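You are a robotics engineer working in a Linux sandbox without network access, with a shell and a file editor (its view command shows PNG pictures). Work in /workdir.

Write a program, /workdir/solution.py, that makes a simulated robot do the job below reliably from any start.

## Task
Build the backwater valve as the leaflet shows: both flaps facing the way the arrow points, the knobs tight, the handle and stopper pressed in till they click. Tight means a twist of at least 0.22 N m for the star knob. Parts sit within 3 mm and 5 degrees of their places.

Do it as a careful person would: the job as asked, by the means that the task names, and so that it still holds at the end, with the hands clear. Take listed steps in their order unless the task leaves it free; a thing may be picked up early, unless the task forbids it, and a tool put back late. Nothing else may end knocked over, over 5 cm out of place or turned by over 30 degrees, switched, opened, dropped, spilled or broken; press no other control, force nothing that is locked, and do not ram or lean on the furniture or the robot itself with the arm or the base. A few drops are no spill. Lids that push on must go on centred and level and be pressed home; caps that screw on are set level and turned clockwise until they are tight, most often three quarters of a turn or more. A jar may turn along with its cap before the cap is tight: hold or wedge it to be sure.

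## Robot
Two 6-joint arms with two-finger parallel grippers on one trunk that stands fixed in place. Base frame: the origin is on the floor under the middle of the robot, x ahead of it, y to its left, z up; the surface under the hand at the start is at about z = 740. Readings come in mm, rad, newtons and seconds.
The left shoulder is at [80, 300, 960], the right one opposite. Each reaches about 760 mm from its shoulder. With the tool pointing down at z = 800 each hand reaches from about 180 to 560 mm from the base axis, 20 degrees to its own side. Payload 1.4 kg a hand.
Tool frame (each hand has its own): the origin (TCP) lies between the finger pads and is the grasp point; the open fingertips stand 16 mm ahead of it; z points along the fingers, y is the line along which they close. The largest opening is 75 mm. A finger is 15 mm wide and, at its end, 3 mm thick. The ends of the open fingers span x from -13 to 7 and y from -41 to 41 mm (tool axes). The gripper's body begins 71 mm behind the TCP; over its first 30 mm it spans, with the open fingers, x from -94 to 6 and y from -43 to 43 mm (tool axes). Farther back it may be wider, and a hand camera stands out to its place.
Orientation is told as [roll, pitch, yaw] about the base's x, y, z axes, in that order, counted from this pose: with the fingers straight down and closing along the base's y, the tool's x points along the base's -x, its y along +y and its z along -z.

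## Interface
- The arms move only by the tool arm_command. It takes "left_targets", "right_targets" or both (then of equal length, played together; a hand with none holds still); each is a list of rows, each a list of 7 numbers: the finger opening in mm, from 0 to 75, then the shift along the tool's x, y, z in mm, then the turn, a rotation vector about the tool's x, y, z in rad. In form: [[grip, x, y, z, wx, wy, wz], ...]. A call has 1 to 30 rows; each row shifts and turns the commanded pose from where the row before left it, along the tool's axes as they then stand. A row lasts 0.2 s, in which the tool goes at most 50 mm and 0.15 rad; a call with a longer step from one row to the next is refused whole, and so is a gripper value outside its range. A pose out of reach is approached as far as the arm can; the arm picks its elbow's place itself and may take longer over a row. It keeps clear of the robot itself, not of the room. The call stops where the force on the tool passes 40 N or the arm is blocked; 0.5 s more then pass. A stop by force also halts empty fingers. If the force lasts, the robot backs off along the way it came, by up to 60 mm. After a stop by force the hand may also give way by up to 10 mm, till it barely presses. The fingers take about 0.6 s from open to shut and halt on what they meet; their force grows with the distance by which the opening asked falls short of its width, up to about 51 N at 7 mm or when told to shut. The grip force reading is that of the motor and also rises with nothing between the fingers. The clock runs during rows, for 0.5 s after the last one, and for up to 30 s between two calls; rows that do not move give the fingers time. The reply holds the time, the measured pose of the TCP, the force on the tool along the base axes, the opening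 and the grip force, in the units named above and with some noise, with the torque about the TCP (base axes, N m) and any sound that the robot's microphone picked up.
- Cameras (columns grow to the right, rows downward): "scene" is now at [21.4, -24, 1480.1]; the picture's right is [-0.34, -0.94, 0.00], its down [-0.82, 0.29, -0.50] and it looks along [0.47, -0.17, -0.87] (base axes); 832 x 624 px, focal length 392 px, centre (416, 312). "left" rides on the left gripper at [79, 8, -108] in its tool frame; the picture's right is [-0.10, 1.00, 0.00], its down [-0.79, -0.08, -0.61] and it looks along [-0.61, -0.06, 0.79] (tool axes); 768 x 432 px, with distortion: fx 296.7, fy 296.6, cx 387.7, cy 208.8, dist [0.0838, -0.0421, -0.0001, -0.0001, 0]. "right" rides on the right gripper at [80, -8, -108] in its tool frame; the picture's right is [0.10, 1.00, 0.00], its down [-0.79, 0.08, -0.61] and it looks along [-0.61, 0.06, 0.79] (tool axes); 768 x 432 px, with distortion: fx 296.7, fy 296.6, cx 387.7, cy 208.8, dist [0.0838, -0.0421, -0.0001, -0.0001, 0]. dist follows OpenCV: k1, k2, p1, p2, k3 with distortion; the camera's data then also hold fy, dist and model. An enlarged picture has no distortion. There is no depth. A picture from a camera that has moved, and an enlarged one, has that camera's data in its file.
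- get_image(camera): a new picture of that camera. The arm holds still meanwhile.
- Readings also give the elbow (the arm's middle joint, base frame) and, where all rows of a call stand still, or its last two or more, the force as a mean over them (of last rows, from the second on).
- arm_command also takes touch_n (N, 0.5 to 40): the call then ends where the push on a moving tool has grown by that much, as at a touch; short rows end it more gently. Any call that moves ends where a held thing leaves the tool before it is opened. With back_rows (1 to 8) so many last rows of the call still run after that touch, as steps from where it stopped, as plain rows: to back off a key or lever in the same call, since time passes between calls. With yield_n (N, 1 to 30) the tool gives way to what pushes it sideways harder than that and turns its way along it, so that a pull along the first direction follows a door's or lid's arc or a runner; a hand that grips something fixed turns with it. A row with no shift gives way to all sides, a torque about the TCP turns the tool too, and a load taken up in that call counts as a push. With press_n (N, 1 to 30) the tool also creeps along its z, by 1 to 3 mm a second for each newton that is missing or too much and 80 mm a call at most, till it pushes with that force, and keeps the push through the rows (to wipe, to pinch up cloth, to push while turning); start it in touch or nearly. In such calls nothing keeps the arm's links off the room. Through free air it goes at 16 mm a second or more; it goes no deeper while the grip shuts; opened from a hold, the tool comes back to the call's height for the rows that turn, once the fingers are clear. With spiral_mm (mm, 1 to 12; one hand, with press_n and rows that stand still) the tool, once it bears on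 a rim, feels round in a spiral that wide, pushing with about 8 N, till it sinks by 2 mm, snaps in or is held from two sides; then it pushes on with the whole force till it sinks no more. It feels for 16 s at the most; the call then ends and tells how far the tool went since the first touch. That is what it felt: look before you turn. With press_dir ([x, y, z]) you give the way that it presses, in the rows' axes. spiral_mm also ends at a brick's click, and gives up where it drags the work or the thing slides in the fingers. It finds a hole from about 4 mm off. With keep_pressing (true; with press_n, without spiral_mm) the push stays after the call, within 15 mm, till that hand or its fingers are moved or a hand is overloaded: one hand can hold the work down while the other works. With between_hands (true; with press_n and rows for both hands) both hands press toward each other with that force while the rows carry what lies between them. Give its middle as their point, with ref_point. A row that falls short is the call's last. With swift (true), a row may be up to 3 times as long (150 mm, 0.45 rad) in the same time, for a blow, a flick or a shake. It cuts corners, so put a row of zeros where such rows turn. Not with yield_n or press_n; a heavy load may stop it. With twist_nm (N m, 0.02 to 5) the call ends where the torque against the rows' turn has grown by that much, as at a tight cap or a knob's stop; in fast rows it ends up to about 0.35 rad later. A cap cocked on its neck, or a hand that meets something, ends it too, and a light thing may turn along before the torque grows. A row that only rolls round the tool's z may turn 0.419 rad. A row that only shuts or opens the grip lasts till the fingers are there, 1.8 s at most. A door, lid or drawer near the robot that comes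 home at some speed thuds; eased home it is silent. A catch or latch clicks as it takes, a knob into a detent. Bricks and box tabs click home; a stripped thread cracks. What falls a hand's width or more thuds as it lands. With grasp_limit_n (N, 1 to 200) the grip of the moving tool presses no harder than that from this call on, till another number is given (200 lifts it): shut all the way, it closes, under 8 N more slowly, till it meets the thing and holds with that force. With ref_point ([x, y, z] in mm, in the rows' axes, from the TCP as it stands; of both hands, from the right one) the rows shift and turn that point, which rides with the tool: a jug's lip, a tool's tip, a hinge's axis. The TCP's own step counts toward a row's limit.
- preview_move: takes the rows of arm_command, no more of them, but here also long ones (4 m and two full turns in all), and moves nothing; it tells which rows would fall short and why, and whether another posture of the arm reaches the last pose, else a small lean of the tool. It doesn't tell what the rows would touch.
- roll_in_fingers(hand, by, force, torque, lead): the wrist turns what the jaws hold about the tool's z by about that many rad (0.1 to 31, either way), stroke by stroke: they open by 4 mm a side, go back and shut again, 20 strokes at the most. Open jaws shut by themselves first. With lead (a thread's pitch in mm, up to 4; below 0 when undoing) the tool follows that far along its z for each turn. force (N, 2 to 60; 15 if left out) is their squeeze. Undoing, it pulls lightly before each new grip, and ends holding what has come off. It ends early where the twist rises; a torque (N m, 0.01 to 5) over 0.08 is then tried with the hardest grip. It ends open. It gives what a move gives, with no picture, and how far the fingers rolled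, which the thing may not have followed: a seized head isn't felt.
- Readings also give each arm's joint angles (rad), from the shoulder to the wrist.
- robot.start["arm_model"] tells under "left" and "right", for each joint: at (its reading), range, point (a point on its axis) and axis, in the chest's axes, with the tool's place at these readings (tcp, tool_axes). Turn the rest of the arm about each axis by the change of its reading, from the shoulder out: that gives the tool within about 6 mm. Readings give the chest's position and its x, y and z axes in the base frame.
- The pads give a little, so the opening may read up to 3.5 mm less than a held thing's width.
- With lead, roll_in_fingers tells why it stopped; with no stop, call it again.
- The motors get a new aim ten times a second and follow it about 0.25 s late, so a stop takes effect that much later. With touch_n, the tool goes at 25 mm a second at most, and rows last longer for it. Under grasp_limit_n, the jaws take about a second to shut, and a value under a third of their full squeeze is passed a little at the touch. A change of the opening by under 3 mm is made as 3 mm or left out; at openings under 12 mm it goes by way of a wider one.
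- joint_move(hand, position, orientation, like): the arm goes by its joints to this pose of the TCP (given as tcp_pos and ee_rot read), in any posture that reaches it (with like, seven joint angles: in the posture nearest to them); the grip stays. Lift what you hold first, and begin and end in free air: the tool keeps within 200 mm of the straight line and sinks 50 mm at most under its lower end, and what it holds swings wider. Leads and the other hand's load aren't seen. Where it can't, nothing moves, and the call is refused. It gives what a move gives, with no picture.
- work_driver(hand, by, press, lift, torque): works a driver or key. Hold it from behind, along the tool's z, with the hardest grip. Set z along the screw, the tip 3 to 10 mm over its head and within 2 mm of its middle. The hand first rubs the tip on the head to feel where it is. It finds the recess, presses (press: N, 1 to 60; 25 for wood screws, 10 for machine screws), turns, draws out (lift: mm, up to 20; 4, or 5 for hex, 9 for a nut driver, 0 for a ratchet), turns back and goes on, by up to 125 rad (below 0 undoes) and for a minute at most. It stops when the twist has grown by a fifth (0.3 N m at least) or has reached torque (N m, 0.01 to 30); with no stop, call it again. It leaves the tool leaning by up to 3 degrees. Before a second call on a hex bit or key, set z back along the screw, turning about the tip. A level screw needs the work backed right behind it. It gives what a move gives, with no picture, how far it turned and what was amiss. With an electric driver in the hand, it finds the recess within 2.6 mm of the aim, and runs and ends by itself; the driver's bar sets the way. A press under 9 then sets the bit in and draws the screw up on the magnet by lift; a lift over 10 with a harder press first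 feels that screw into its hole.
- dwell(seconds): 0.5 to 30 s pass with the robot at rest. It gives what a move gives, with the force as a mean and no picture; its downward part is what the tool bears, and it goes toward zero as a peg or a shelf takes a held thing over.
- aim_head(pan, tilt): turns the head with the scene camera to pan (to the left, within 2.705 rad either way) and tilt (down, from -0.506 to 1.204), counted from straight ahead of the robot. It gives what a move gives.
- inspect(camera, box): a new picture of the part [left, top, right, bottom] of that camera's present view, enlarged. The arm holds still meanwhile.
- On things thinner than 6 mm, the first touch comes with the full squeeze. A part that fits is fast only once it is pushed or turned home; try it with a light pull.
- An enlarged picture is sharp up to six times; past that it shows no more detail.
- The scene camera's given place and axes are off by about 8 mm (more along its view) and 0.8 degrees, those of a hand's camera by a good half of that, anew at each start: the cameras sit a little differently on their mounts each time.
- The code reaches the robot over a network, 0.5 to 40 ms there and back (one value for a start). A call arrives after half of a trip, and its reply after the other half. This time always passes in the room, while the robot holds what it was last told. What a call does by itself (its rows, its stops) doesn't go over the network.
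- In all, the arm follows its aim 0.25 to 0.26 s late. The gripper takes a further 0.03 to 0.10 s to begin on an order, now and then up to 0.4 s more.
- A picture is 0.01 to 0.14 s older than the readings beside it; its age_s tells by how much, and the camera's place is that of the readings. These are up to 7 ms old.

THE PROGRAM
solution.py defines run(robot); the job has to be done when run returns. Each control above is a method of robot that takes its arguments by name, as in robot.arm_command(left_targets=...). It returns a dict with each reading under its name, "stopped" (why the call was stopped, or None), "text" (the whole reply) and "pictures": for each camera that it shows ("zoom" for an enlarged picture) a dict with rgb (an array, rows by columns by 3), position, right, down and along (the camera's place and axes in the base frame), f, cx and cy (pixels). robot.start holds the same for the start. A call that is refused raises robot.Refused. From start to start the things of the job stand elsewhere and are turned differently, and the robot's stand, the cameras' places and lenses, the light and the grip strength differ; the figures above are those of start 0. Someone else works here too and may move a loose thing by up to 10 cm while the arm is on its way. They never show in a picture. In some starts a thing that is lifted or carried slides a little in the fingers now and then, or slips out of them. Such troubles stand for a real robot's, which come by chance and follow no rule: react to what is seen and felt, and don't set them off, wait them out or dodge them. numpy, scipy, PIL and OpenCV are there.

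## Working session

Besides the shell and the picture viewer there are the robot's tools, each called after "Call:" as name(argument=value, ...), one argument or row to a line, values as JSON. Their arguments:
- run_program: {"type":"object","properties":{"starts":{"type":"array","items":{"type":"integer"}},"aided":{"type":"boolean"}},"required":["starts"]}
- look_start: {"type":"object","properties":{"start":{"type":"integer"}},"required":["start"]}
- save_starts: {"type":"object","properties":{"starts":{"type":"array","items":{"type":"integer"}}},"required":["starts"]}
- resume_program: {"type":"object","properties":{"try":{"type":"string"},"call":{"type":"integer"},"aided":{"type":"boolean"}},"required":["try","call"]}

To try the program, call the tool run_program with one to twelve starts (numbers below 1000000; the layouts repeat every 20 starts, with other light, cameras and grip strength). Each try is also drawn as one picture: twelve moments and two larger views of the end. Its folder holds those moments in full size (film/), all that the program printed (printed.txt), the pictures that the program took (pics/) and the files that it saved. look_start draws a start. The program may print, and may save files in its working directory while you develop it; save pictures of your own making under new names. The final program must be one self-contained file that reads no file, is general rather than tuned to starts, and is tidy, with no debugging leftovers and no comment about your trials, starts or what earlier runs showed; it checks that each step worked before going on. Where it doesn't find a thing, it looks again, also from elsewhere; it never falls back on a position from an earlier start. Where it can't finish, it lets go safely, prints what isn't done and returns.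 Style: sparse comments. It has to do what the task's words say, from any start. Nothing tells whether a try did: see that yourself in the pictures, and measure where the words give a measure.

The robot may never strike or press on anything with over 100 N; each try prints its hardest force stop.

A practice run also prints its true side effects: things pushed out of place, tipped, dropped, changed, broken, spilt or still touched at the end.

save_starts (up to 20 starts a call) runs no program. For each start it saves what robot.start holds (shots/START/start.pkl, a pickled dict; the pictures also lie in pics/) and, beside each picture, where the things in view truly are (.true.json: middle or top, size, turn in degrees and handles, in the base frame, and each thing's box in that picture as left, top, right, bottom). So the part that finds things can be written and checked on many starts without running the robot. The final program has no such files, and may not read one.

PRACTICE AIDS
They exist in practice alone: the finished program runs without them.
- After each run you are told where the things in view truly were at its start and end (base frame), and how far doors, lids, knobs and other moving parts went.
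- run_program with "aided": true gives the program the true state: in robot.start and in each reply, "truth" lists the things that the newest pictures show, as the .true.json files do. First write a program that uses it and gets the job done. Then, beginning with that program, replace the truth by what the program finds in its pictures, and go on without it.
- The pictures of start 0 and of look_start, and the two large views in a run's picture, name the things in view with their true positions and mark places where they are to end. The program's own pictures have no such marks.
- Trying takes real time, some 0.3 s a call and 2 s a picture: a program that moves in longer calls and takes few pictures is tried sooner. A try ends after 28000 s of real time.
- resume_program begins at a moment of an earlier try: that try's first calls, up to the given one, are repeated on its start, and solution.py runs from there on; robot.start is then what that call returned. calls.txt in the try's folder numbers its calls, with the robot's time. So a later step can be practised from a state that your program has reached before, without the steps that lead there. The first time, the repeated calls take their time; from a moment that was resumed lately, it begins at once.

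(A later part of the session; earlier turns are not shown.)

```bash
cd /workdir; cat src/arm.py src/hand.py
```

```text
# ---------------------------------------------------------------- arms and cameras

HANDS = ("left", "right")
STAND = Shape().box(-300, 150, -430, 430, 0, 915, False).box(-120, 90, -90, 90, 900, 1560, False)
SHELF = Shape().box(-60, 153, -403, 403, 890, 915, False)
# Expected sizes of an arm's errors: joint offsets, sag, play, and where it stands from the work.
ERROR_SIZES = np.r_[[0.03] * 5, 0.06, 1e-6, 0.001, 0.002, 0.004, 0.006, 0.006, 1e-6, 0.004, 0.004, 0.004, 0.004, 0.015,
                    15, 15, 1.5, 0.003, 0.003, 0.015]
SHARPEST = 4.0  # pixels per mm worth having
LEVERS = vec(600, 600, 450, 300, 230, 170)


class Trouble(Exception):
    """A step that did not work."""


class Thing:
    def __init__(self, name, shape, T):
        self.name, self.shape, self.T = name, shape, T
        self.view = self.home = None

    def corners(self):
        return apply(self.T, np.concatenate(self.shape.corners))

    def middle(self):
        return apply(self.T, sum(self.shape.bounds) / 2)


class Camera:
    def __init__(self, cell, name):
        self.cell, self.name = cell, name
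        self.wide = cell.robot.start["pictures"][name]

    def sight(self, T=None):
        """An empty view from where the camera is, or from T."""
        view = copy.copy(self.blank)
        view.T, view.blocks = self.pose() if T is None else T, self.cell.blocks(self.name)
        return view

    def blank(self):
        return View(self.wide)

    def look(self, points=None, margin=0.0):
        """A new picture: the whole, or the part that holds the points and a margin (mm) round them."""
        box = None if points is None else self.box(np.atleast_2d(points), margin)
        if box is None:
            picture = self.cell.call("get_image", camera=self.name)["pictures"][self.name]
        else:
            picture = self.cell.call("inspect", camera=self.name, box=box)["pictures"]["zoom"]
        view = View(picture, self.pose())
        view.blocks = self.cell.blocks(self.name)
        return view

    def box(self, points, margin):
        view = self.sight()
        depth = apply(inv(view.T), points)[:, 2:]
        if depth.min() < 30:
            return None
        uv, pad = view.project(points), margin * view.f / depth
        low, high = np.clip((uv - pad).min(0), 0, view.size), np.clip((uv + pad).max(0), 0, view.size)
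        share = max(((high - low) / view.size).max(), 1 / 6, view.f / depth.mean() / SHARPEST)
        if share > 0.85:
            return None
        size = np.round(view.size * share)
        corner = np.round(np.clip((low + high - size) / 2, 0, view.size - size))
        return [int(v) for v in (*corner, *(corner + size))]


class Head(Camera):
    def __init__(self, cell):
        super().__init__(cell, "scene")
        self.given, self.fix = camera_pose(self.wide), np.eye(4)
        self.home = self.angles = tuple(cell.robot.start["head pan, tilt"])

    def pose(self):
        return self.given @ self.fix

    def turn(self, pan, tilt):
        if (pan, tilt) != self.angles:
            self.cell.call("aim_head", pan=float(pan), tilt=float(tilt))
            self.angles = (pan, tilt)
            self.given = camera_pose(self.cell.call("get_image", camera="scene")["pictures"]["scene"])


class Arm(Camera):
    """Poses are true ones, unless they are called read or aim: those are as the motors tell them."""

    def __init__(self, cell, hand):
        super().__init__(cell, hand)
        self.kin = Kinematics(cell.robot.start, hand)
        self.take(cell.robot.start)
        self.aim, self.grip = self.read, OPEN
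        self.errors, self.sightings = np.zeros(len(ERROR_SIZES)), []
        self.mount = self.mount_prior = inv(self.read) @ camera_pose(self.wide)
        self.mount_sizes = vec(4, 4, 4, 0.007, 0.007, 0.007)
        self.held, self.hold, self.grasp, self.taken, self.local = None, None, np.eye(4), np.eye(4), np.eye(4)
        self.sure = None
        self.rest = self.folded(1.2)

    def folded(self, outward, forward=0.0):
        """A posture that keeps the hand high over all that may stand on the bench."""
        return vec(-outward * self.kin.sign, forward - 0.3, 1.7 - forward, 1.2, 0, 0)

    def take(self, reply):
        h = self.name
        if h + "_tcp_pos" in reply:
            self.read = pose(reply[h + "_tcp_pos"], Rotation.from_euler("xyz", reply[h + "_ee_rot"]).as_matrix() @ DOWN_POSE)
            self.q = self.kin.solve(self.read)[0]
            self.opening = float(reply[h + "_opening"])
            self.force, self.torque = vec(*reply[h + "_contact_force"]), vec(*reply[h + "_ft_torque"])

    # ---- what the joints' errors do

    def bend(self, q, e):
        load = self.kin.load(q)
        return e[:6] + e[6:12] * load + e[12:18] * np.tanh(load / 0.1)

    def footing(self, e):
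        """Where the arm stands, with the correction that holds near its present posture."""
        return self.local @ twisted(np.eye(4), e[18:24], self.kin.base)

    def place(self, q=None, errors=None):
        q, e = self.q if q is None else q, self.errors if errors is None else errors
        return self.footing(e) @ self.kin.forward(q + self.bend(q, e))

    def pose(self):
        return self.place() @ self.mount

    def joints_for(self, T):
        """The motors' angles for a tool pose, and their margin from the limits."""
        true, margin = self.kin.solve(inv(self.footing(self.errors)) @ T)
        if margin < -0.12 or true[2] <= FORE_BEND:
            return true, margin
        q = true - self.bend(true - self.errors[:6], self.errors)
        return q, self.kin.margin(q)

    def margins(self, T):
        """The same margin, roughly, for many poses."""
        q, margin = self.kin.solve(inv(self.footing(self.errors)) @ T)
        q = q - self.bend(vec(0, 0.7, 1.1, 0.6, 0, 0), self.errors)
        return np.where(q[..., 2] < FORE_BEND + 0.06, np.minimum(margin, 0), self.kin.margin(q))

    def aim_for(self, T):
        return self.kin.forward(self.joints_for(T)[0])

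    def learn(self, T, fit):
        """Takes in how a thing known to be at T was seen from here; the fit turns about the tool."""
        slop = np.diag(vec(0.7, 0.7, 0.7, 0.002, 0.002, 0.002) ** 2)
        weight = np.linalg.cholesky(np.linalg.inv(2 * fit.spread() + slop)).T
        self.sightings.append((self.q, T @ inv(fit.T) @ self.pose(), weight))
        sizes = np.r_[ERROR_SIZES, self.mount_sizes]

        def misfit(x):
            out, mount = [x / sizes], twisted(self.mount_prior, x[-6:], TIPS)
            for q, camera, weight in self.sightings:
                tool = self.place(q, x)
                r = weight @ twist_between(camera, tool @ mount, tool[:3, 3])
                out.append(r / (1 + r @ r / 25) ** 0.25)
            return np.concatenate(out)

        x, steps = np.r_[self.errors, twist_between(self.mount_prior, self.mount, TIPS)], np.diag(sizes / 100)
        for _ in range(3):
            r = misfit(x)
            x = x - steps @ np.linalg.lstsq(np.array([misfit(x + d) - r for d in steps]).T, r, rcond=None)[0]
        self.errors, self.mount = x[:-6], twisted(self.mount_prior, x[-6:], TIPS)

    # ---- room

    def shape(self, opening=None, camera=True):
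        opening = self.opening if opening is None else opening
        return hand_shape(self.name if camera else None, 2 * round(opening / 2))

    def links(self, q):
        return self.kin.chain(q + self.errors[:6])[0] + self.errors[18:21]

    def bodies(self, q=None, opening=None):
        q = self.q if q is None else q
        return [(self.shape(opening), self.place(q)), (link_shape(self.links(q)), np.eye(4))]

    def blocks(self, q):
        hand, links = self.bodies(q)
        return {self.name: (*hand, 2.5 if self.sightings else 12.0), self.name + " arm": (*links, 5.0)}

    def room(self, q, obstacles, opening=None, load=None):
        """How far the arm, its hand and a load (points in tool axes) stay from the obstacles and the table."""
        hand, balls = self.shape(opening).cloud, link_balls(self.links(q))
        points = np.r_[apply(self.place(q), hand if load is None else np.r_[hand, load]), balls[:, :3]]
        radius = np.r_[np.zeros(len(points) - len(balls)), balls[:, 3]]
        return min([(points[:, 2] - radius).min() - TABLE] +
                   [shape.clearance(apply(inv(T), points), radius) for shape, T in obstacles])

    def room_at(self, T, obstacles, opening=None, load=None):
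        q, margin = self.joints_for(T)
        return self.room(q, obstacles, opening, load) if margin > 0 else -100.0

    def route(self, goal, want, slope):
        """Corners of a path in joint angles whose room grows by slope from both ends to want."""
        obstacles, rng = self.cell.obstacles(self), self.cell.rng
        load = apply(self.grasp, self.held.shape.cloud) if self.held else None
        ends = [(q, self.room(q, obstacles, None, load) - 1.5) for q in (self.q, goal)]

        def length(a, b):
            return np.linalg.norm((b - a) * LEVERS, axis=-1)

        def advance(a, b):
            """How far, as a share, the way from a to b is free."""
            done, good, total = 0.0, 0.0, length(a, b) + 1e-6
            while good < 1:
                q = a + (b - a) * min(1.0, done / total)
                spare = self.room(q, obstacles, None, load) - min(want, *(r + slope * length(q, e) for e, r in ends))
                if spare < 0:
                    break
                good, done = min(1.0, done / total), done + spare + 10
            return good

        def shortened(path):
            for _ in range(25 * (len(path) > 2)):
                i, j = sorted(rng.choice(len(path) - 1, 2, replace=False))
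                a, b = (path[k] + (path[k + 1] - path[k]) * rng.choice([s, rng.random()]) for k, s in ((i, 0), (j, 1)))
                new = path[:i + 1] + [a, b] + path[j + 1:]
                new = [q for q, after in zip(new, new[1:]) if length(q, after) > 1e-6] + [goal]
                if sum(map(length, new, new[1:])) + 60 * len(new) < sum(map(length, path, path[1:])) + 60 * len(path) and advance(a, b) == 1:
                    path = new
                if len(path) < 3:
                    break
            return path

        if advance(self.q, goal) == 1:
            return [self.q, goal]
        trees = ([[self.q]], [[goal]])
        for k in range(800):
            tree, other = trees[k % 2], trees[1 - k % 2]
            branch = tree[int(rng.random() ** 0.7 * len(tree))]
            step = (rng.normal(size=6) + vec(0, -0.6, 0, 0, 0, 0)) * rng.uniform(0.08, 0.4)
            step = np.clip(branch[-1] + step, self.kin.low + 0.06, self.kin.high - 0.06) - branch[-1]
            share = advance(branch[-1], branch[-1] + step)
            if share > 0.3:
                tree.append(branch + [branch[-1] + step * share])
                meet = min(other, key=lambda b: length(b[-1], tree[-1][-1]))
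                if advance(tree[-1][-1], meet[-1]) == 1:
                    path = tree[-1] + meet[::-1]
                    return shortened(path[::-1] if k % 2 else path)

    # ---- moving

    def send(self, aims, grips=None, **options):
        """Returns why the move was cut short, if it was."""
        rows, last = [], self.aim
        for aim, grip in zip(aims, grips or [self.grip] * len(aims)):
            d, a = gap(last, aim)
            n = int(max(d / 48, a / 0.147)) + 1
            rows, last = rows + [(grip, blend(last, aim, k / n)) for k in range(1, n + 1)], aim
        for k in range(0, len(rows), 30):
            grips, part = zip(*rows[k:k + 30])
            steps = [inv(a) @ b for a, b in zip((self.aim, *part), part)]
            targets = [[float(v) for v in (grip, *D[:3, 3], *rotvec(D))] for grip, D in zip(grips, steps)]
            reply = self.cell.call("arm_command", **{self.name + "_targets": targets}, **options)
            self.aim = self.read if reply["stopped"] or "out of reach" in reply["text"] else part[-1]
            if reply["stopped"]:
                return reply["stopped"]

    def travel(self, goal, want=25.0):
        """To a tool pose or to joint angles, round what is in the way."""
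        self.local, self.sure = np.eye(4), None
        if goal.ndim == 2:
            goal, margin = self.joints_for(goal)
            if margin < 0:
                raise Trouble(f"out of the {self.name} arm's reach")
        path = self.route(goal, want, 0.2) or self.route(goal, want / 2, 0.05)
        if not path:
            raise Trouble(f"no clear way for the {self.name} arm")
        self.aim, aims = self.read, []
        stride, swing = (28, 0.085) if self.held else (44, 0.13)
        for a, b in zip(path, path[1:]):
            n = 1
            while True:
                poses = [self.kin.forward(a + (b - a) * s * s * (3 - 2 * s)) for s in np.linspace(0, 1, n + 1)]
                over = max(max(d / stride, t / swing) for d, t in map(gap, poses, poses[1:]))
                if over <= 1:
                    break
                n = max(n + 1, int(n * over))
            aims += poses[1:]
        stop = self.send(aims + aims[-1:])
        if stop:
            raise Trouble(f"the {self.name} arm was stopped on its way: {stop}")

    def glide(self, T, speed=80.0, **options):
        """In a straight line, at this speed (mm/s)."""
        goal = self.aim_for(T)
        d, a = gap(self.aim, goal)
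        n = math.ceil(max(d / (0.2 * speed), a / min(0.12, 0.0012 * speed), 0.5))
        return self.send([blend(self.aim, goal, k / n) for k in range(1, n + 1)] + [goal], **options)

    def settle(self, T, within, points=(TIPS, (0, 0, -30)), tries=4, most=25.0):
        """Takes out what the soft joints leave of a move, as it shows at these points (tool axes); returns what is left."""
        goal = self.aim_for(T)
        for k in range(tries + 1):
            off = np.linalg.norm((apply(self.read, points) - apply(goal, points)) * (1, 1, 0.5), axis=1).max()
            if off < within or off > most or k == tries:
                self.aim = blend(goal, self.read, 0.5)
                return off
            self.aim = blend(goal, self.read, 0.7 if k else 1.0)
            if self.send([goal, goal]):
                return math.inf

    def fingers(self, opening):
        self.grip = float(np.clip(opening, 0, OPEN))
        self.send([self.aim] * 2)

    def retire(self):
        if np.abs(self.q - self.rest).max() > 0.1:
            self.travel(self.rest)


class Cell:
    """The robot and what is known of the things round it."""

    def __init__(self, robot):
        self.robot, self.things, self.heard, self.rng = robot, {}, "", np.random.default_rng(0)
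        self.arms = [Arm(self, hand) for hand in HANDS]
        self.head = Head(self)

    def call(self, tool, **arguments):
        try:
            reply = getattr(self.robot, tool)(**arguments)
        except self.robot.Refused as why:
            raise Trouble(f"the robot refused a call: {why}")
        self.heard += " ".join(line for line in reply["text"].splitlines() if "heard" in line)
        for arm in self.arms:
            arm.take(reply)
        for arm in self.arms:
            if arm.held and arm.opening < arm.hold.width - 4.5:
                lost, arm.held = self.things.pop(arm.held.name), None
                raise Trouble(f"the {lost.name} slipped out of the fingers")
            if arm.held:
                arm.held.T = arm.place() @ arm.grasp
        return reply

    def other(self, arm):
        return self.arms[arm is self.arms[0]]

    def obstacles(self, arm=None, without=()):
        """With an arm: what it has to keep clear of now. Without: what stands on the bench."""
        skip = [*without, *([arm.held] if arm else [a.held for a in self.arms])]
        found = [(STAND, np.eye(4))] + [(t.shape, t.T) for t in self.things.values() if t not in skip]
        return found + (self.other(arm).bodies() if arm else [])

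    def blocks(self, camera):
        found = {"shelf": (SHELF, np.eye(4), 5.0), **{t.name: (t.shape, t.T, 0.5) for t in self.things.values()}}
        for arm in self.arms:
            found.update({arm.name: (arm.shape(camera=False), arm.place(), 1.5)} if arm.name == camera else arm.blocks(arm.q))
        return found


# ---------------------------------------------------------------- the hands

FINGER_LEVELS = [(16, -5, 2.8), (13, -9, 3.2), (-17, -30, 6.3), (-34, -41, 13.2), (-46, -50, 19), (-52, -60, 25), (-62, -92, 27)]
OPEN = 75.0
TIPS = vec(0, 0, 12)
CAMERA_SIDE = {"left": 8.0, "right": -8.0}


@functools.lru_cache(None)
def hand_shape(hand, opening):
    """In tool axes; with no hand named, without the camera."""
    s = Shape()
    for side in (-1, 1):
        for levels in (FINGER_LEVELS[:3], FINGER_LEVELS[2:5], FINGER_LEVELS[4:]):
            s.hull([(x, side * (opening / 2 + y), z) for z, back, thick in levels for x in (back, 6.5) for y in (0, thick)])
    wide = max(opening / 2 + 27, 45)
    s.box(-94, 10, -wide, wide, -80, -60, False).box(-96, 18, -48, 48, -100, -80, False)
    s.solid(circle(-44, 0, 36, 10), -205, -100)
    if hand:
        y = CAMERA_SIDE[hand]
        s.hull([(x, y + d, z + e) for x, z in ((-15, -135), (88, -121)) for d in (-7, 7) for e in (-7, 7)])
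        s.hull(list(itertools.product((-13, 13), repeat=3)), pose((89, y, -120), ry(-0.657)))
    z = np.arange(16.0, -18, -3)
    back, thick = (np.interp(-z, [-level[0] for level in FINGER_LEVELS], [level[k] for level in FINGER_LEVELS]) for k in (1, 2))
    rim = np.r_[np.c_[back, thick, z], np.c_[0 * z + 6.5, thick, z], [(x, 2.8, 16) for x in (-2, 1, 4)]]
    s.cloud = np.concatenate([s.cloud] + [(rim * (1, k, 1) + (0, opening / 2, 0)) * (1, side, 1) for k in (0, 1) for side in (-1, 1)])
    return s


def finger_outline():
    """The open fingers' edges as the hand's own camera sees them."""
    s, half = Shape(), OPEN / 2
    for side in (-1, 1):
        inner = [(4.2, 15.5), (-7.5, 14), (-12.8, 8), (-19.5, 0), (-25.2, -10), (-31.8, -20), (-40.6, -34)]
        outer = [(3.9, 3.1, 15), (5.4, 3.3, 8), (5.9, 4.4, 0), (5.9, 6.1, -10), (7.9, 6.2, -17), (7.9, 10, -26), (7.9, 14.9, -38)]
        s.path([(x, side * half, z) for x, z in inner]).path([(x, side * (half + y), z) for x, y, z in outer])
        for _ in range(8):
            s.path([(4.2, side * (half + 0.6), 16), (4.2, side * (half + 2), 16)])
    s.corners.append(np.reshape(s.lines, (-1, 3)))
    return s


def link_balls(joints):
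    """Balls (centre, radius) that cover the forearm and wrist."""
    return np.r_[np.c_[np.linspace(joints[1], joints[2], 7), np.full(7, 50)],
                 np.c_[np.linspace(joints[2], joints[3], 3), np.full(3, 42)]]


def link_shape(joints):
    s = Shape()
    for a, b, r in zip(joints, joints[1:], (58, 55, 45)):
        s.hull([p + r * unit(vec(*d)) for p in (a, b) for d in itertools.product((-1, 0, 1), repeat=3) if sum(map(abs, d)) in (1, 3)])
    return s
```

```bash
cd /workdir; cat src/sur.py
```

```text
# ---------------------------------------------------------------- finding things

NEEDED = [name for name in SORTS if name not in ("leaflet", "block")]


def padded(view, mm):
    """The view with what stands in its way made larger."""
    view = copy.copy(view)
    view.blocks = {name: (shape, T, grow + mm) for name, (shape, T, grow) in view.blocks.items()}
    return view


def right_way_round(sort, fit, view):
    """The fit, or the same turned end for end, whichever shows the sort's marks better."""
    if sort.marks is None:
        return fit
    fits = [fit_edges(sort.shape, fit.T @ pose(R=rz(a)), [view], [4, 4, 2, 0.01, 0.01, 0.03], 5, spacing=3) for a in (0, math.pi)]
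    return max(fits, key=lambda f: f.support + fit_edges(sort.marks, f.T, [view], [0.5] * 3 + [0.003] * 3, 3, spacing=3).support)


def brightness(shape, T, view):
    W = apply(T, shape.cloud)
    u, v = view.project(W[view.sees(W)]).astype(int).T
    return np.median(view.rgb[v, u].max(1)) if len(u) else 64


def coloured(sort, T, view, share):
    return sort.colour == "other" or view.share(sort.shape, T, sort.colour)[1] > share


class Bench(Cell):
    def __init__(self, robot):
        super().__init__(robot)
        self.body = self.top = self.unseen = None

    def missing(self, names=SORTS):
        return [name for name in names if name not in self.things]

    def margin(self, P):
        """How far points lie inside the bench's edge."""
        if self.top is None:
            return np.full(np.shape(P)[:-1], np.inf)
        T, half = self.top
        return (half - np.abs(apply(inv(T), P)[..., :2])).min(-1)

    def guesses(self, sort, view):
        """Fits of the sort to the patches of its colour that nothing known explains, the best first."""
        seen = view.whole(padded(view, 3).floor(TABLE)[1])
        level, size = apply(sort.rests[0][0], sum(sort.shape.bounds) / 2)[2], np.ptp(sort.shape.bounds, axis=0).max() / 2
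        fits = []
        for pixels in patches(view.colour(sort.colour) & seen & view.whole(self.margin(view.floor(level)[0]) > 15)):
            W = view.on_plane(pixels, level)
            centre, extent = (W.min(0) + W.max(0)) / 2, np.ptp(W, axis=0).max() / 2
            if 0.15 < len(pixels) / view.pixels(centre, 1.0) ** 2 / sort.area < 6 and np.linalg.norm(centre[:2]) < 1300:
                fits += sweep(sort.shape, sort.rests, view, seen, centre, min(abs(extent - size) + 0.5 * size + 5, 220), 4)[:1]
        return sorted((fit for fit in fits if fit.support > 0.3), key=lambda fit: -fit.support)

    def confirm(self, name, sort, camera, guess):
        """Takes a close look at a guess; returns the thing if it is there."""
        thing = Thing(name, sort.shape, guess.T)
        view = camera.look(thing.corners(), 25)
        fits = sweep(sort.shape, sort.rests, view, view.whole(view.floor(TABLE)[1]), thing.middle(), 10)
        fits.append(fit_edges(sort.shape, guess.T, [view], [10, 10, 2, 0.01, 0.01, 0.1], 12, thing.middle(), spacing=3))
        fit = right_way_round(sort, max(fits, key=lambda f: f.support), view)
        thing.T, thing.view, points = fit.T, view, apply(fit.T, sort.shape.cloud)
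        clash = any(t.shape.clearance(apply(inv(t.T), points)) < -3 for t in self.things.values() if t.shape not in (RACK, REST))
        if fit.support > sort.support and fit.count > 40 and view.sees(points).mean() > 0.3 and coloured(sort, fit.T, view, 0.5) and not clash:
            return thing

    def review(self, view, names):
        """Forgets the things that should show in this view and don't."""
        for thing in [self.things[name] for name in names if name in self.things]:
            rest = view.without(thing.name)
            if padded(rest, 3).share(thing.shape, thing.T, "other")[0] > 0.6:
                fit = find_edges(thing.shape, thing.T, [rest], [4, 4, 1, 0.005, 0.005, 0.04], spacing=3)
                if fit.support < 0.4 or not coloured(SORTS[thing.name], fit.T, rest, 0.45):
                    del self.things[thing.name]

    def scan(self, camera, doubted=()):
        """Looks for whatever is missing with this camera, from where it is."""
        view, barren = camera.look(), []
        self.review(view, doubted)
        new_gate = self.missing(GATES)
        for name in self.missing():
            view.blocks, sort = self.blocks(camera.name), SORTS[name]
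            for guess in [] if any(sort is s for s in barren) else self.guesses(sort, view)[:3]:
                thing = self.confirm(name, sort, camera, guess)
                if thing:
                    self.things[name] = thing
                    break
            else:
                barren.append(sort)
        if new_gate and all(name in self.things and self.things[name].view for name in GATES):
            self.tell_gates_apart()
        self.add_stands()
        view.blocks = self.blocks(camera.name)
        self.unseen = self.unseen[~padded(view, 12).sees(self.unseen) | ~view.inside(view.project(self.unseen), 20)]
        for thing in self.things.values():
            self.unseen = self.unseen[thing.shape.distance(apply(inv(thing.T), self.unseen)) > 15]

    def tell_gates_apart(self):
        """Judges each gate again, with the other known to stand in the way; the lighter one is the steel one."""
        gates, found = [self.things[name] for name in GATES], []
        for gate, other in (gates, gates[::-1]):
            view = gate.view.without(*GATES)
            view.blocks[other.name] = (GATE, other.T, 0.5)
            T = right_way_round(GATE_SORT, Fit(gate.T), view).T
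            found.append((brightness(GATE, T, view), T, gate.view))
        for gate, (_, T, view) in zip(gates, sorted(found, key=lambda f: -f[0])):
            gate.T, gate.view = T, view

    def add_stands(self):
        """The rack and the gasket's rest are known by what stands in them."""
        def stands(name, level):
            return name in self.things and abs(self.things[name].T[2, 3] - TABLE - level) < 5 and tilt_of(self.things[name].T) < 0.1

        gates = [self.things[name] for name in GATES if stands(name, 10)]
        if len(gates) == 2:
            self.things["rack"] = Thing("rack", RACK, pose((*(gates[0].T + gates[1].T)[:2, 3] / 2, TABLE), rz(yaw_of(gates[0].T))))
        if stands("gasket", 16):
            self.things["rest"] = Thing("rest", REST, shifted(self.things["gasket"].T, -16 * UP))

    def forget_views(self):
        T, half = self.top
        cells = apply(T, [(x, y, 12) for x, y in itertools.product(*(np.arange(25 - h, h - 20, 25) for h in half))])
        self.unseen = cells[np.min([np.linalg.norm((cells - arm.kin.base)[:, :2], axis=1) for arm in self.arms], 0) < 780]

    def uncover(self):
        """Swings an arm, high up, out of the head's way to what it has not seen; tells whether that was worth it."""
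        def gain(arm, q):
            view = self.head.sight()
            view.blocks.update(arm.blocks(q))
            return padded(view, 12).sees(self.unseen).sum()

        options = [(arm, arm.folded(outward, forward)) for arm in self.arms for outward in (-0.1, 0.4, 0.9, 1.4, 1.9) for forward in (0, 0.7)]
        arm, q = max(options, key=lambda option: gain(*option))
        if gain(arm, q) < 8:
            return False
        arm.travel(q, 50)
        self.scan(self.head)
        return True

    def peer(self):
        """Looks with a hand's camera where no camera has seen the bench yet; tells whether there was such a view."""
        options = []
        for target in self.rng.permutation(self.unseen)[:10]:
            for arm in (arm for arm in self.arms if not arm.held):
                for q in itertools.islice(self.viewpoints(arm, target, (260, 420), (0.6, 1), self.obstacles(arm), 55, 600), 4):
                    view = arm.sight(arm.place(q) @ arm.mount)
                    view.blocks[arm.name] = (arm.shape(camera=False), arm.place(q), 1.5)
                    near = np.linalg.norm(self.unseen - view.T[:3, 3], axis=1) < 520
                    options.append(((padded(view, 12).sees(self.unseen) & view.inside(view.project(self.unseen), 30) & near).sum(), arm, q))
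        gain, arm, q = max(options, key=lambda option: option[0], default=(0, None, None))
        if gain:
            arm.travel(q, 50)
            self.scan(arm)
        return gain > 0

    def search(self, names, by_hand=True):
        for look, tries in ((self.uncover, 3), (self.peer, 8 * by_hand)):
            for _ in range(tries):
                if not self.missing(names) or not look():
                    break
        self.park()

    def park(self):
        for arm in self.arms:
            arm.retire()

    def free_places(self, thing):
        """Poses in which the thing may be laid down on the bench, within reach."""
        (T, half), obstacles, found = self.top, self.obstacles(without=[thing]), []
        for u in self.rng.uniform(-1, 1, (4000 * (thing.shape not in (GATE, GASKET)), 3)):
            P = pose(apply(T, (*(u[:2] * half), -TABLE)), rz(math.pi * u[2])) @ SORTS[thing.name].rests[0][0]
            if min(math.dist(P[:2, 3], arm.kin.base[:2]) for arm in self.arms) < 620 and len(found) < 500:
                points = apply(P, thing.shape.cloud)
                if self.margin(points).min() > 25 and all(shape.clearance(apply(inv(O), points)) > 18 for shape, O in obstacles):
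                    found.append(P)
        return found

    # ---- the first looks

    def stow(self):
        for arm in self.arms:
            T = arm.place()
            tilt = rot(0.3 * np.cross(unit((T[:3, 3] - arm.kin.base) * (1, 1, 0)), UP))
            arm.glide(shifted(turned(T, tilt, T[:3, 3]), 130 * UP), 120)
            arm.travel(arm.folded(-arm.q[0] * arm.kin.sign))
            arm.retire()

    def find_body(self):
        """Finds the bolted body, and corrects the head's camera so that the body is level at its height."""
        pan, tilt = self.head.home
        for outward, (more_pan, more_tilt) in itertools.product((1.2, 1.9, 0.2), ((0, 0), (0.6, -0.1), (-0.6, -0.1))):
            for arm in self.arms:
                if abs(arm.q[0] - arm.folded(outward)[0]) > 0.1:
                    arm.travel(arm.folded(outward))
            self.head.turn(pan + more_pan, tilt + more_tilt)
            wide = self.head.look()
            for guess in self.guesses(BODY_SORT, wide)[:2]:
                view = self.head.look(apply(guess.T, np.concatenate(BODY.corners)), 25)
                fit = right_way_round(BODY_SORT, find_edges(BODY, guess.T, [view], [8, 8, 10, 0.015, 0.015, 0.03]), view)
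                fit = fit_edges(BODY, fit.T, [view], [30, 30, 30, 0.03, 0.03, 0.1], 8, spacing=3)
                if fit.support > BODY_SORT.support and fit.count > 200:
                    level = turned(np.eye(4), rot(np.cross(fit.T[:3, 2], UP)), view.T[:3, 3])
                    level[2, 3] += FLANGE - (level @ fit.T)[2, 3]
                    self.head.fix, wide.T = inv(self.head.given) @ level @ view.T, level @ wide.T
                    self.body = self.things["body"] = Thing("body", BODY, pose((level @ fit.T)[:3, 3], rz(yaw_of(level @ fit.T))))
                    return self.measure_bench(wide)
        raise Trouble("the valve body was not found")

    def measure_bench(self, view):
        pieces = [view.on_plane(pixels, TABLE)[:, :2] for pixels in patches(view.colour("wood") & view.whole(view.floor(TABLE)[1]), 7)]
        pieces = [P for P in pieces if len(P) > 300 and np.linalg.norm(P - self.body.T[:2, 3], axis=1).min() < 520]
        if not pieces:
            raise Trouble("the bench was not made out")
        middle, size, turn = cv2.minAreaRect(np.concatenate(pieces).astype(np.float32))
        self.top = pose((*middle, TABLE), rz(rad(turn))), vec(*size) / 2

    def survey(self):
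        self.stow()
        self.find_body()
        self.forget_views()
        self.scan(self.head)
        self.search(SORTS, by_hand=False)
        for arm in self.arms:
            self.calibrate(arm)
            arm.retire()
        self.search(SORTS)
        if self.missing(NEEDED):
            raise Trouble("not found: " + ", ".join(self.missing(NEEDED)))

    # ---- getting the arms right

    def viewpoints(self, arm, target, distances, slopes, obstacles, room=55.0, tries=4000):
        """Postures from which the hand's camera looks down on the target, at these distances (mm) and slopes."""
        heading = math.atan2(*(target - arm.kin.base)[1::-1])
        for u in self.rng.uniform(-1, 1, (tries, 6)):
            R = tool_axes(heading + 1.7 * u[0], 0.45 + 0.9 * u[1], u[2])
            ray = unit(arm.mount[:3, :3] @ vec(0.45 * u[3], -0.34 + 0.12 * u[4], 1))
            if slopes[0] < -(R @ ray)[2] < slopes[1]:
                q, margin = arm.joints_for(pose(target - R @ (arm.mount[:3, 3] + ray * np.interp(u[5], (-1, 1), distances)), R))
                if margin > 0.12 and arm.room(q, obstacles) > room:
                    yield q

    def near_views(self, arm, target, nearest, slope, obstacles, room, count):
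        """So many viewpoints: from close by, and from farther off if there are too few of those."""
        found = []
        for k in range(3):
            distances = (nearest + 150 * k, nearest + 150 * (k + 1))
            found += itertools.islice(self.viewpoints(arm, target, distances, (slope * 0.75 ** k, 1), obstacles, room), count - len(found))
            if len(found) > count / 2:
                break
        return found

    def body_views(self, arm, count):
        """Postures, as different as can be, from which the hand's camera sees the body."""
        found = self.near_views(arm, apply(self.body.T, (0, 0, -30)), 265, 0.45, self.obstacles(arm), 55, 80)
        chosen = [min(found, key=lambda q: abs(q[4]) + abs(q[5]))] if found else []
        while len(chosen) < min(count, len(found)):
            chosen.append(max(found, key=lambda q: min(np.linalg.norm((q - c) * vec(1, 1.5, 1.5, 1, 1, 0.6)) for c in chosen)))
        tour = chosen[:1]
        for _ in chosen[1:]:
            tour.append(min((q for q in chosen if not any(q is t for t in tour)), key=lambda q: np.abs(q - tour[-1]).max()))
        return tour

    def sight_body(self, arm, view, doubt):
        """Corrects the arm's errors by how the body shows in its view."""
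        view, T = view.without("body"), self.body.T
        loose = doubt * vec(1, 1, 1, 0.004, 0.004, 0.004)
        fit = find_edges(BODY, T, [view], loose, arm.place()[:3, 3], 5)
        if fit.support > 0.4 and fit.count > 100:
            fit = fit_edges(BODY, fit.T, [view], 3 * loose, 5, arm.place()[:3, 3], spacing=4)
            arm.learn(T, fit)

    def sight_fingers(self, arm, view):
        """Corrects the camera's place on the hand by how the open fingers show; tells whether they did."""
        view = view.without(*view.blocks)
        view.T = arm.mount
        fit = find_edges(finger_outline(), np.eye(4), [view], [4, 4, 4, 0.002, 0.002, 0.002], spacing=3)
        if fit.support > 0.7:
            arm.mount = arm.mount_prior = shifted(arm.mount, TIPS - apply(fit.T, TIPS))
            arm.mount_sizes[:3] = 0.5
        return fit.support > 0.7

    def calibrate(self, arm):
        fingers = False
        for q in self.body_views(arm, 8):
            arm.travel(q, 50)
            fingers = fingers or self.sight_fingers(arm, arm.look(apply(arm.place(), finger_outline().corners[0]), 6))
            known = len(arm.sightings)
            view = arm.look(self.body.corners(), 40 if known < 2 else 10)
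            self.sight_body(arm, view, 12 if known < 1 else 7 if known < 3 else 4)
        if len(arm.sightings) < 4:
            raise Trouble(f"the {arm.name} hand's camera does not make out the body")
```

```bash
cd /workdir; cat src/dev.py; cat b.sh build.sh; cat tmp/ed.py; cat tmp/plantest.py; ls runs
```

```text
# ================================================================ DEV ONLY
import pickle, os, sys, time, traceback
np.set_printoptions(precision=2, suppress=True, linewidth=220)
DEV = dict(calls=0, depth=0, t0=time.time(), cpu=time.process_time(), sim=0, cell=None, truth={}, text='', file=None, pics=0)
def log(*a):
    if DEV['file'] is None: DEV['file'] = open('log.txt', 'a')
    print(f"{DEV['calls']:4d} {DEV['sim']:5.0f}s", '  ' * DEV['depth'] + ' '.join(str(x) for x in a), file=DEV['file'], flush=True)
def fmt(x): return np.r_[x[:3], np.degrees(x[3:])]
def name_of(o): return next((n for n, v in globals().items() if v is o), 'shape')
def local(T):
    c = DEV['cell']
    return T if c is None or c.body is None else inv(c.body.T) @ T
def brief(o):
    if isinstance(o, (Thing, Camera)): return o.name
    if isinstance(o, np.ndarray) and o.shape == (4, 4):
        T = local(o); return f"<{T[0,3]:.1f},{T[1,3]:.1f},{T[2,3]:.1f} y{deg(yaw_of(T)):.0f} t{deg(tilt_of(T)):.0f}>"
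    if isinstance(o, np.ndarray): return str(o.round(2)) if o.size < 8 else '[..]'
    if type(o).__name__ == 'Grip': return f"w{o.width:.0f}({np.round(apply(o.T,(0,0,14))).astype(int).tolist()} {deg(math.acos(max(-1, min(1, -o.T[2,2])))):.0f})".replace(', ', ',')
    if type(o).__name__ == 'Sort': return name_of(o.shape)
    if isinstance(o, Fit): return f"fit{o.support:.2f}/{o.count}"
    if isinstance(o, (float, np.floating)): return f'{o:.2f}'
    if isinstance(o, (list, tuple)): return '(' + ' '.join(map(brief, o[:8])) + ')'
    if isinstance(o, (str, int, bool, np.bool_, np.integer)) or o is None: return str(o)[:90]
    return '.'
def overlay(name, view, items, sp=4):
    im = view.rgb.copy()
    for k, (s, T) in enumerate(items):
        if s.lines:
            for u, v in view.edges_of(s, T, sp)[1]: im[int(round(v)), int(round(u))] = [(0, 255, 0), (0, 255, 255), (255, 0, 255)][k % 3]
    cv2.imwrite(f"{name}.jpg", im[..., ::-1], [cv2.IMWRITE_JPEG_QUALITY, 90])
class Pk(pickle.Pickler):
    def persistent_id(s, o):
        if o is s.robot: return 'robot'
        if isinstance(o, (Shape, type)) or type(o).__name__ == 'Sort':
            for n, v in globals().items():
                if v is o: return n
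class Un(pickle.Unpickler):
    def persistent_load(s, n): return s.robot if n == 'robot' else globals()[n]
def dump(path, o):
    with open(path, 'wb') as f:
        p = Pk(f); p.robot = DEV['cell'].robot; p.dump(o)
def checkpoint(tag):
    dump(f"state_{DEV['calls']}.pkl", DEV['cell']); log(f"=== CHECKPOINT {tag} real {time.time() - DEV['t0']:.0f}s cpu {time.process_time() - DEV['cpu']:.0f}s pics {DEV['pics']}")
def restore(robot, path):
    u = Un(open(path, 'rb')); u.robot = robot; DEV['cell'] = u.load(); DEV['calls'] = int(path.split('_')[-1][:-4])
    return DEV['cell']
def noted(path):
    u = Un(open(path, 'rb')); u.robot = None; d = u.load(); v = d['view']; rgb = cv2.imdecode(v.rgb, 1)
    d['view'] = View(dict(rgb=rgb, f=v.f, cx=v.c[0] + .5, cy=v.c[1] + .5), v.T); d['view'].blocks = v.blocks; d['view'].free = d['view'].free & (rgb.max(2) > 0)
    return d
def note(tag, view, shape, fit, **kw):
    overlay(f"o{DEV['calls']:04d}_{tag}", view, [(shape, fit.T)])
    v = copy.copy(view); v.tone = v.free = None; v.maps = {}; v.rgb = cv2.imencode('.png', view.rgb)[1]
    dump(f"n{DEV['calls']:04d}_{tag}.pkl", dict(view=v, shape=shape, fit=fit, **kw))
def traced(cls, name, after=None, quiet=False):
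    if cls is None or not hasattr(cls, name): return
    inner = getattr(cls, name)
    def outer(self, *a, **kw):
        head = f"{getattr(self, 'name', '')[:1].upper()} {name} {' '.join(map(brief, a))} {' '.join(k + '=' + brief(v) for k, v in kw.items())}".strip()
        if not quiet: log(head)
        DEV['depth'] += 1; t = time.process_time()
        try: r = inner(self, *a, **kw)
        except Trouble as e:
            log('TROUBLE in', name, ':', e); raise
        finally: DEV['depth'] -= 1
        t = time.process_time() - t
        if quiet or r is not None or after: log(head if quiet else '`' + name, '->', brief(r), after(self, r, *a) if after else '', f'cpu {t:.1f}' if t > 1.5 else '')
        return r
    setattr(cls, name, outer)
def status(arm, *_):
    return f"| at {apply(local(arm.place()), (0, 0, 0)).round(1)} lag {(arm.read[:3, 3] - arm.aim[:3, 3]).round(1)} open {arm.opening} F {arm.force.round(0)} Tq {arm.torque}"
_call = Cell.call
def dev_call(self, tool, **kw):
    DEV['calls'] += 1; DEV['cell'] = self; DEV['pics'] += tool in ('inspect', 'get_image')
    robot = self.robot
    class Spy:
        Refused = robot.Refused
        def __getattr__(s, n):
            def f(**k):
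                r = getattr(robot, n)(**k); DEV['sim'] = r.get('time_s', DEV['sim']); DEV['text'] = r['text']
                t = r.get('truth') or []
                if t: DEV['truth'] = t.get('things', []) if isinstance(t, dict) else t
                if r.get('stopped'): log('   STOPPED', r['stopped'][:200])
                for line in r['text'].split('\n'):
                    if any(w in line.lower() for w in ('heard', 'out of reach', 'fell short', 'left the')): log('   TEXT', line[:200])
                return r
            return f
    self.robot = Spy()
    try: return _call(self, tool, **kw)
    finally: self.robot = robot
Cell.call = dev_call
_find_edges = find_edges
def find_edges(shape, T, views, loose, centre=None, *a, **kw):
    fit = _find_edges(shape, T, views, loose, centre, *a, **kw)
    if DEV['cell'] is not None:
        tag = sys._getframe(1).f_code.co_name
        log(f"~ {tag} {name_of(shape)} sup {fit.support:.2f} n {fit.count} moved", fmt(twist_between(T, fit.T, fit.centre)).round(1))
        note(tag + '_' + name_of(shape), views[0], shape, fit, prior=T, loose=loose)
    return fit
_round = right_way_round
def right_way_round(sort, fit, view):
    f = _round(sort, fit, view)
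    log(f"~ way {name_of(sort.shape)} sup {f.support:.2f} n {f.count} share", np.round(view.share(sort.shape, f.T, sort.colour), 2), brief(f.T))
    note('way_' + name_of(sort.shape), view, sort.shape, f)
    return f
def true_check(c):
    for t in c.things.values():
        if t.name in SORTS: log('  thing', t.name, brief(t.T), t.middle().round(1), f'yaw {deg(yaw_of(t.T)):.1f}', getattr(t, 'tone', ''))
    log('  body', c.body.T[:3, 3].round(1), f'{deg(yaw_of(c.body.T)):.2f}')
for n in ('travel', 'glide', 'settle', 'fingers'): traced(Arm, n, status, True)
for n in ('guesses',): traced(Bench, n, None, True)
for n in ('confirm', 'scan', 'uncover', 'peer', 'search', 'stow', 'find_body', 'review'): traced(Bench, n)
traced(Bench, 'calibrate', lambda c, r, arm: f"errors {np.degrees(arm.errors[:6]).round(1)} {arm.errors[18:21].round(1)} n {len(arm.sightings)}")
traced(Bench, 'survey', lambda c, r: (true_check(c), checkpoint('survey')) and '')
for n in ('grab', 'take', 'lay', 'hand_over', 'line_up', 'put', 'leave', 'clear_off', 'post_watcher', 'locate', 'examine', 'screw', 'press', 'hold_in_place', 'recover', 'give_up'): traced(globals().get('Job'), n)
traced(globals().get('Job'), 'spot', None, True)
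def true_at(c, thing):
    """Truth against the believed middle, corrected by the survey's offset (aided runs only)."""
    key = {'steel gate': 'steel flap', 'black gate': 'black flap', 'lid': 'valve lid', 'gasket': 'lid gasket', 'stopper': 'stopper', 'handle': 'handle'}.get(thing.name, 'star knob')
    ts = [t for t in DEV['truth'] if key in t['name']]
    if not ts: return ''
    t = min(ts, key=lambda t: math.dist(t['centre'], thing.middle()))
    return f"true {t['centre']} y{t['yaw']} t{t.get('tilt')}"
traced(globals().get('Job'), 'gauge', lambda c, r, arm, lead, w: f"{brief(arm.held.T)} lead {apply(local(arm.held.T), lead).round(1).tolist()} {true_at(c, arm.held)}")
traced(globals().get('Job'), 'clasp', lambda c, r, arm, *a: status(arm), True)
if 'Job' in globals():
    _solve = Planner.solve
    def solve(self, **kw):
        t = time.process_time()
        try: plan = _solve(self, **kw)
        except Trouble:
            log('NO PLAN', self.thing.name, brief(self.thing.T), 'pick', np.isfinite(self.rest[0]).sum(), 'put', np.isfinite(self.put.min(0)).sum()); raise
        log(f'PLAN {self.thing.name} {self.total:.1f} cpu {time.process_time() - t:.1f}:', ' '.join(brief(s) if s[0] != 'put' else 'put ' + brief(s[1][2 % len(s[1])]) for s in plan)); return plan
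    Planner.solve = solve
    _persist = Job.persist
    def persist(self, step, *a, **kw):
        if a: log('=== STEP', a[0])
        r = _persist(self, step, *a, **kw)
        if a:
            self.done.append(a[0]); checkpoint(a[0] + ' done'); self.done.pop()
        return r
    Job.persist = persist
    _send = Arm.send
    def send(self, aims, grips=None, **kw):
        r = _send(self, aims, grips, **kw)
        if 'twist_nm' in kw or 'press_n' in kw: log('send', {k: v for k, v in kw.items() if k != 'press_dir'}, status(self))
        return r
    Arm.send = send
    _run = run
    def run(robot):
        try: _run(robot)
        except Exception: log(traceback.format_exc()); print(traceback.format_exc()[-600:]); checkpoint('crash')
        print('calls', DEV['calls'], 'pics', DEV['pics'], 'real', round(time.time() - DEV['t0']))
    def resume(robot, path):
        global Job
        job = restore(robot, path); job.survey = lambda: None; real = Job
        class Pk2: pass
        try:
            for name, step, *arguments in job.steps():
                if name not in job.done:
                    job.__dict__.pop('survey', None); job.persist(step, name, *arguments); job.done.append(name)
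            print('built')
        except Trouble as why: print('Stopped', why); job.give_up()
        except Exception: log(traceback.format_exc()); print(traceback.format_exc()[-600:]); checkpoint('crash')
#!/bin/bash
# dev build; optional extra file
/workdir/build.sh "geo vis parts hand arm sur plan act job dev" $1
#!/bin/bash
# build.sh "mods" [extra file]
cd /workdir; : > solution.py
for m in $1; do cat src/$m.py >> solution.py; done
[ -n "$2" ] && cat $2 >> solution.py
python3 -m py_compile solution.py && wc -l solution.py
class Ed:
    def __init__(s,name): s.p=f'/workdir/src/{name}.py';s.s=open(s.p).read()
    def __call__(s,a,b):
        assert s.s.count(a)==1,(s.p,s.s.count(a),a)
        s.s=s.s.replace(a,b);open(s.p,'w').write(s.s);return s
    def between(s,a,b,new):
        i=s.s.index(a);j=s.s.index(b,i+1);s.s=s.s[:i]+new+s.s[j:];open(s.p,'w').write(s.s);return s
import os,sys;os.environ['MODS']='geo vis parts hand arm sur plan act job'
exec(open('/workdir/dv.py').read());exec(open('/workdir/tmp/lay.py').read().replace('from geo import *',''))
class R: start=pickle.load(open('/workdir/shots/2/start.pkl','rb'))
C=Job
def cell(i):
    c=C(R);L=LAY[i];c.body=c.things['body']=Thing('body',BODY,L['body']);c.top=(L['body']@pose((0,110,-150)),vec(640,370))
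    for n,m,s,z in (('steel flap gate','steel gate',GATE,750),('black flap gate','black gate',GATE,750),('backwater valve lid','lid',LID,740),('lid gasket','gasket',GASKET,756),('lever block','block',BLOCK,740),('test stopper','stopper',STOPPER,740)):
        if n in L: c.things[m]=Thing(m,s,P(L[n][0],z))
    for g in ('steel gate','black gate'): c.things[g].T=c.things[g].T@pose((-4,0,0))
    c.things['rest']=Thing('rest',REST,shifted(c.things['gasket'].T,-16*UP));c.things['rack']=Thing('rack',RACK,c.things['steel gate'].T@pose((-35,0,-10)))
    for k,t in enumerate(L['star knob']): c.things[f'knob {k+1}']=Thing(f'knob {k+1}',KNOB,P(t,740))
    t=L['locking handle'][0];Rr=rz(rad(t['yaw']))@rx(rad(t['tilt']));c.things['handle']=Thing('handle',HANDLE,pose(vec(*t['centre'])-Rr@vec(0,0,29),Rr))
    return c
def desc(p):
    def g(a,x):
        z=x.T[:3,2];return f"{a.name[0].upper()}w{x.width:.0f}({np.round(apply(x.T,(0,0,14))).astype(int).tolist()} {deg(math.acos(-z[2])):.0f})".replace(', ',',')
    o=[]
    for s in p:
        o.append(g(s[1],s[2]) if s[0]=='take' else f"lay{np.round(s[1][:2,3])}" if s[0]=='lay' else f"PASS t{deg(tilt_of(s[1])):.0f} "+g(s[2],s[3]) if s[0]=='pass' else 'put%.0f'%(s[1][-1][2,3]-890))
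    return ' '.join(o)
def goals(c,name):
    at=c.at
    if 'gate' in name:
        x=SLOTS[name[0]=='b'];return [((e+130)/40,[at(x,0,z) for z in (22,8,e)]) for e in (-130,-120,-110,-100,-90)]
    if name=='gasket': return [(0,[at(0,0,z,a) for z in (42,25,8.5)]) for a in (0,math.pi)]
    if name=='lid': return [(0,[at(0,0,z) for z in (42,25,3)])]
    if name=='handle': return [(0,[at(LOCK,0,z,a) for z in (43,27,-9)]) for a in (0,math.pi)]
    if name=='stopper': return [(0,[at(TEST,0,z,a) for z in (43,27,10.5)]) for a in angles(0,345,15)]
    x,y=STUDS[int(name[-1])-1];return [(0,[at(x,y,z,a-t) for z,t in ((40,0),(24,0),(12,0),(11,FIFTH/2),(11,FIFTH))]) for a in angles(0,348,12)]
if __name__=='__main__':
  only=sys.argv[2].split(',') if len(sys.argv)>2 else None
  for i in (map(int,sys.argv[1].split(',')) if sys.argv[1]!='all' else LAY):
    c=cell(i);print('--',i)
    for n in ['steel gate','black gate','gasket','lid']+KNOBS+['handle','stopper']:
        if n not in c.things: continue
        G=goals(c,n);t0=time.time()
        if not only or any(o in n for o in only):
            try: pl=Planner(c,c.things[n],G);p=pl.solve();print(f'  {n:10} {pl.total:.1f} {time.time()-t0:.1f}s',desc(p))
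            except Trouble as e: print(f'  {n:10} FAIL {time.time()-t0:.1f}s pick',np.isfinite(pl.rest[0]).sum(),'put',np.isfinite(pl.put.min(0)).sum())
        c.things[n].T=G[0][1][-1]
        if n=='gasket': c.things[n].T=c.body.T
002_start1
003_start1
004_start2
005_start2
006_start0
006_start13
006_start14
006_start15
006_start4
006_start5
007_start2
008_start2
009_start2
010_start2
011_start2
012_start2
013_start2
014_start2
015_start2
016_start0
016_start13
016_start15
016_start4
017_start0
017_start13
017_start15
017_start2
```

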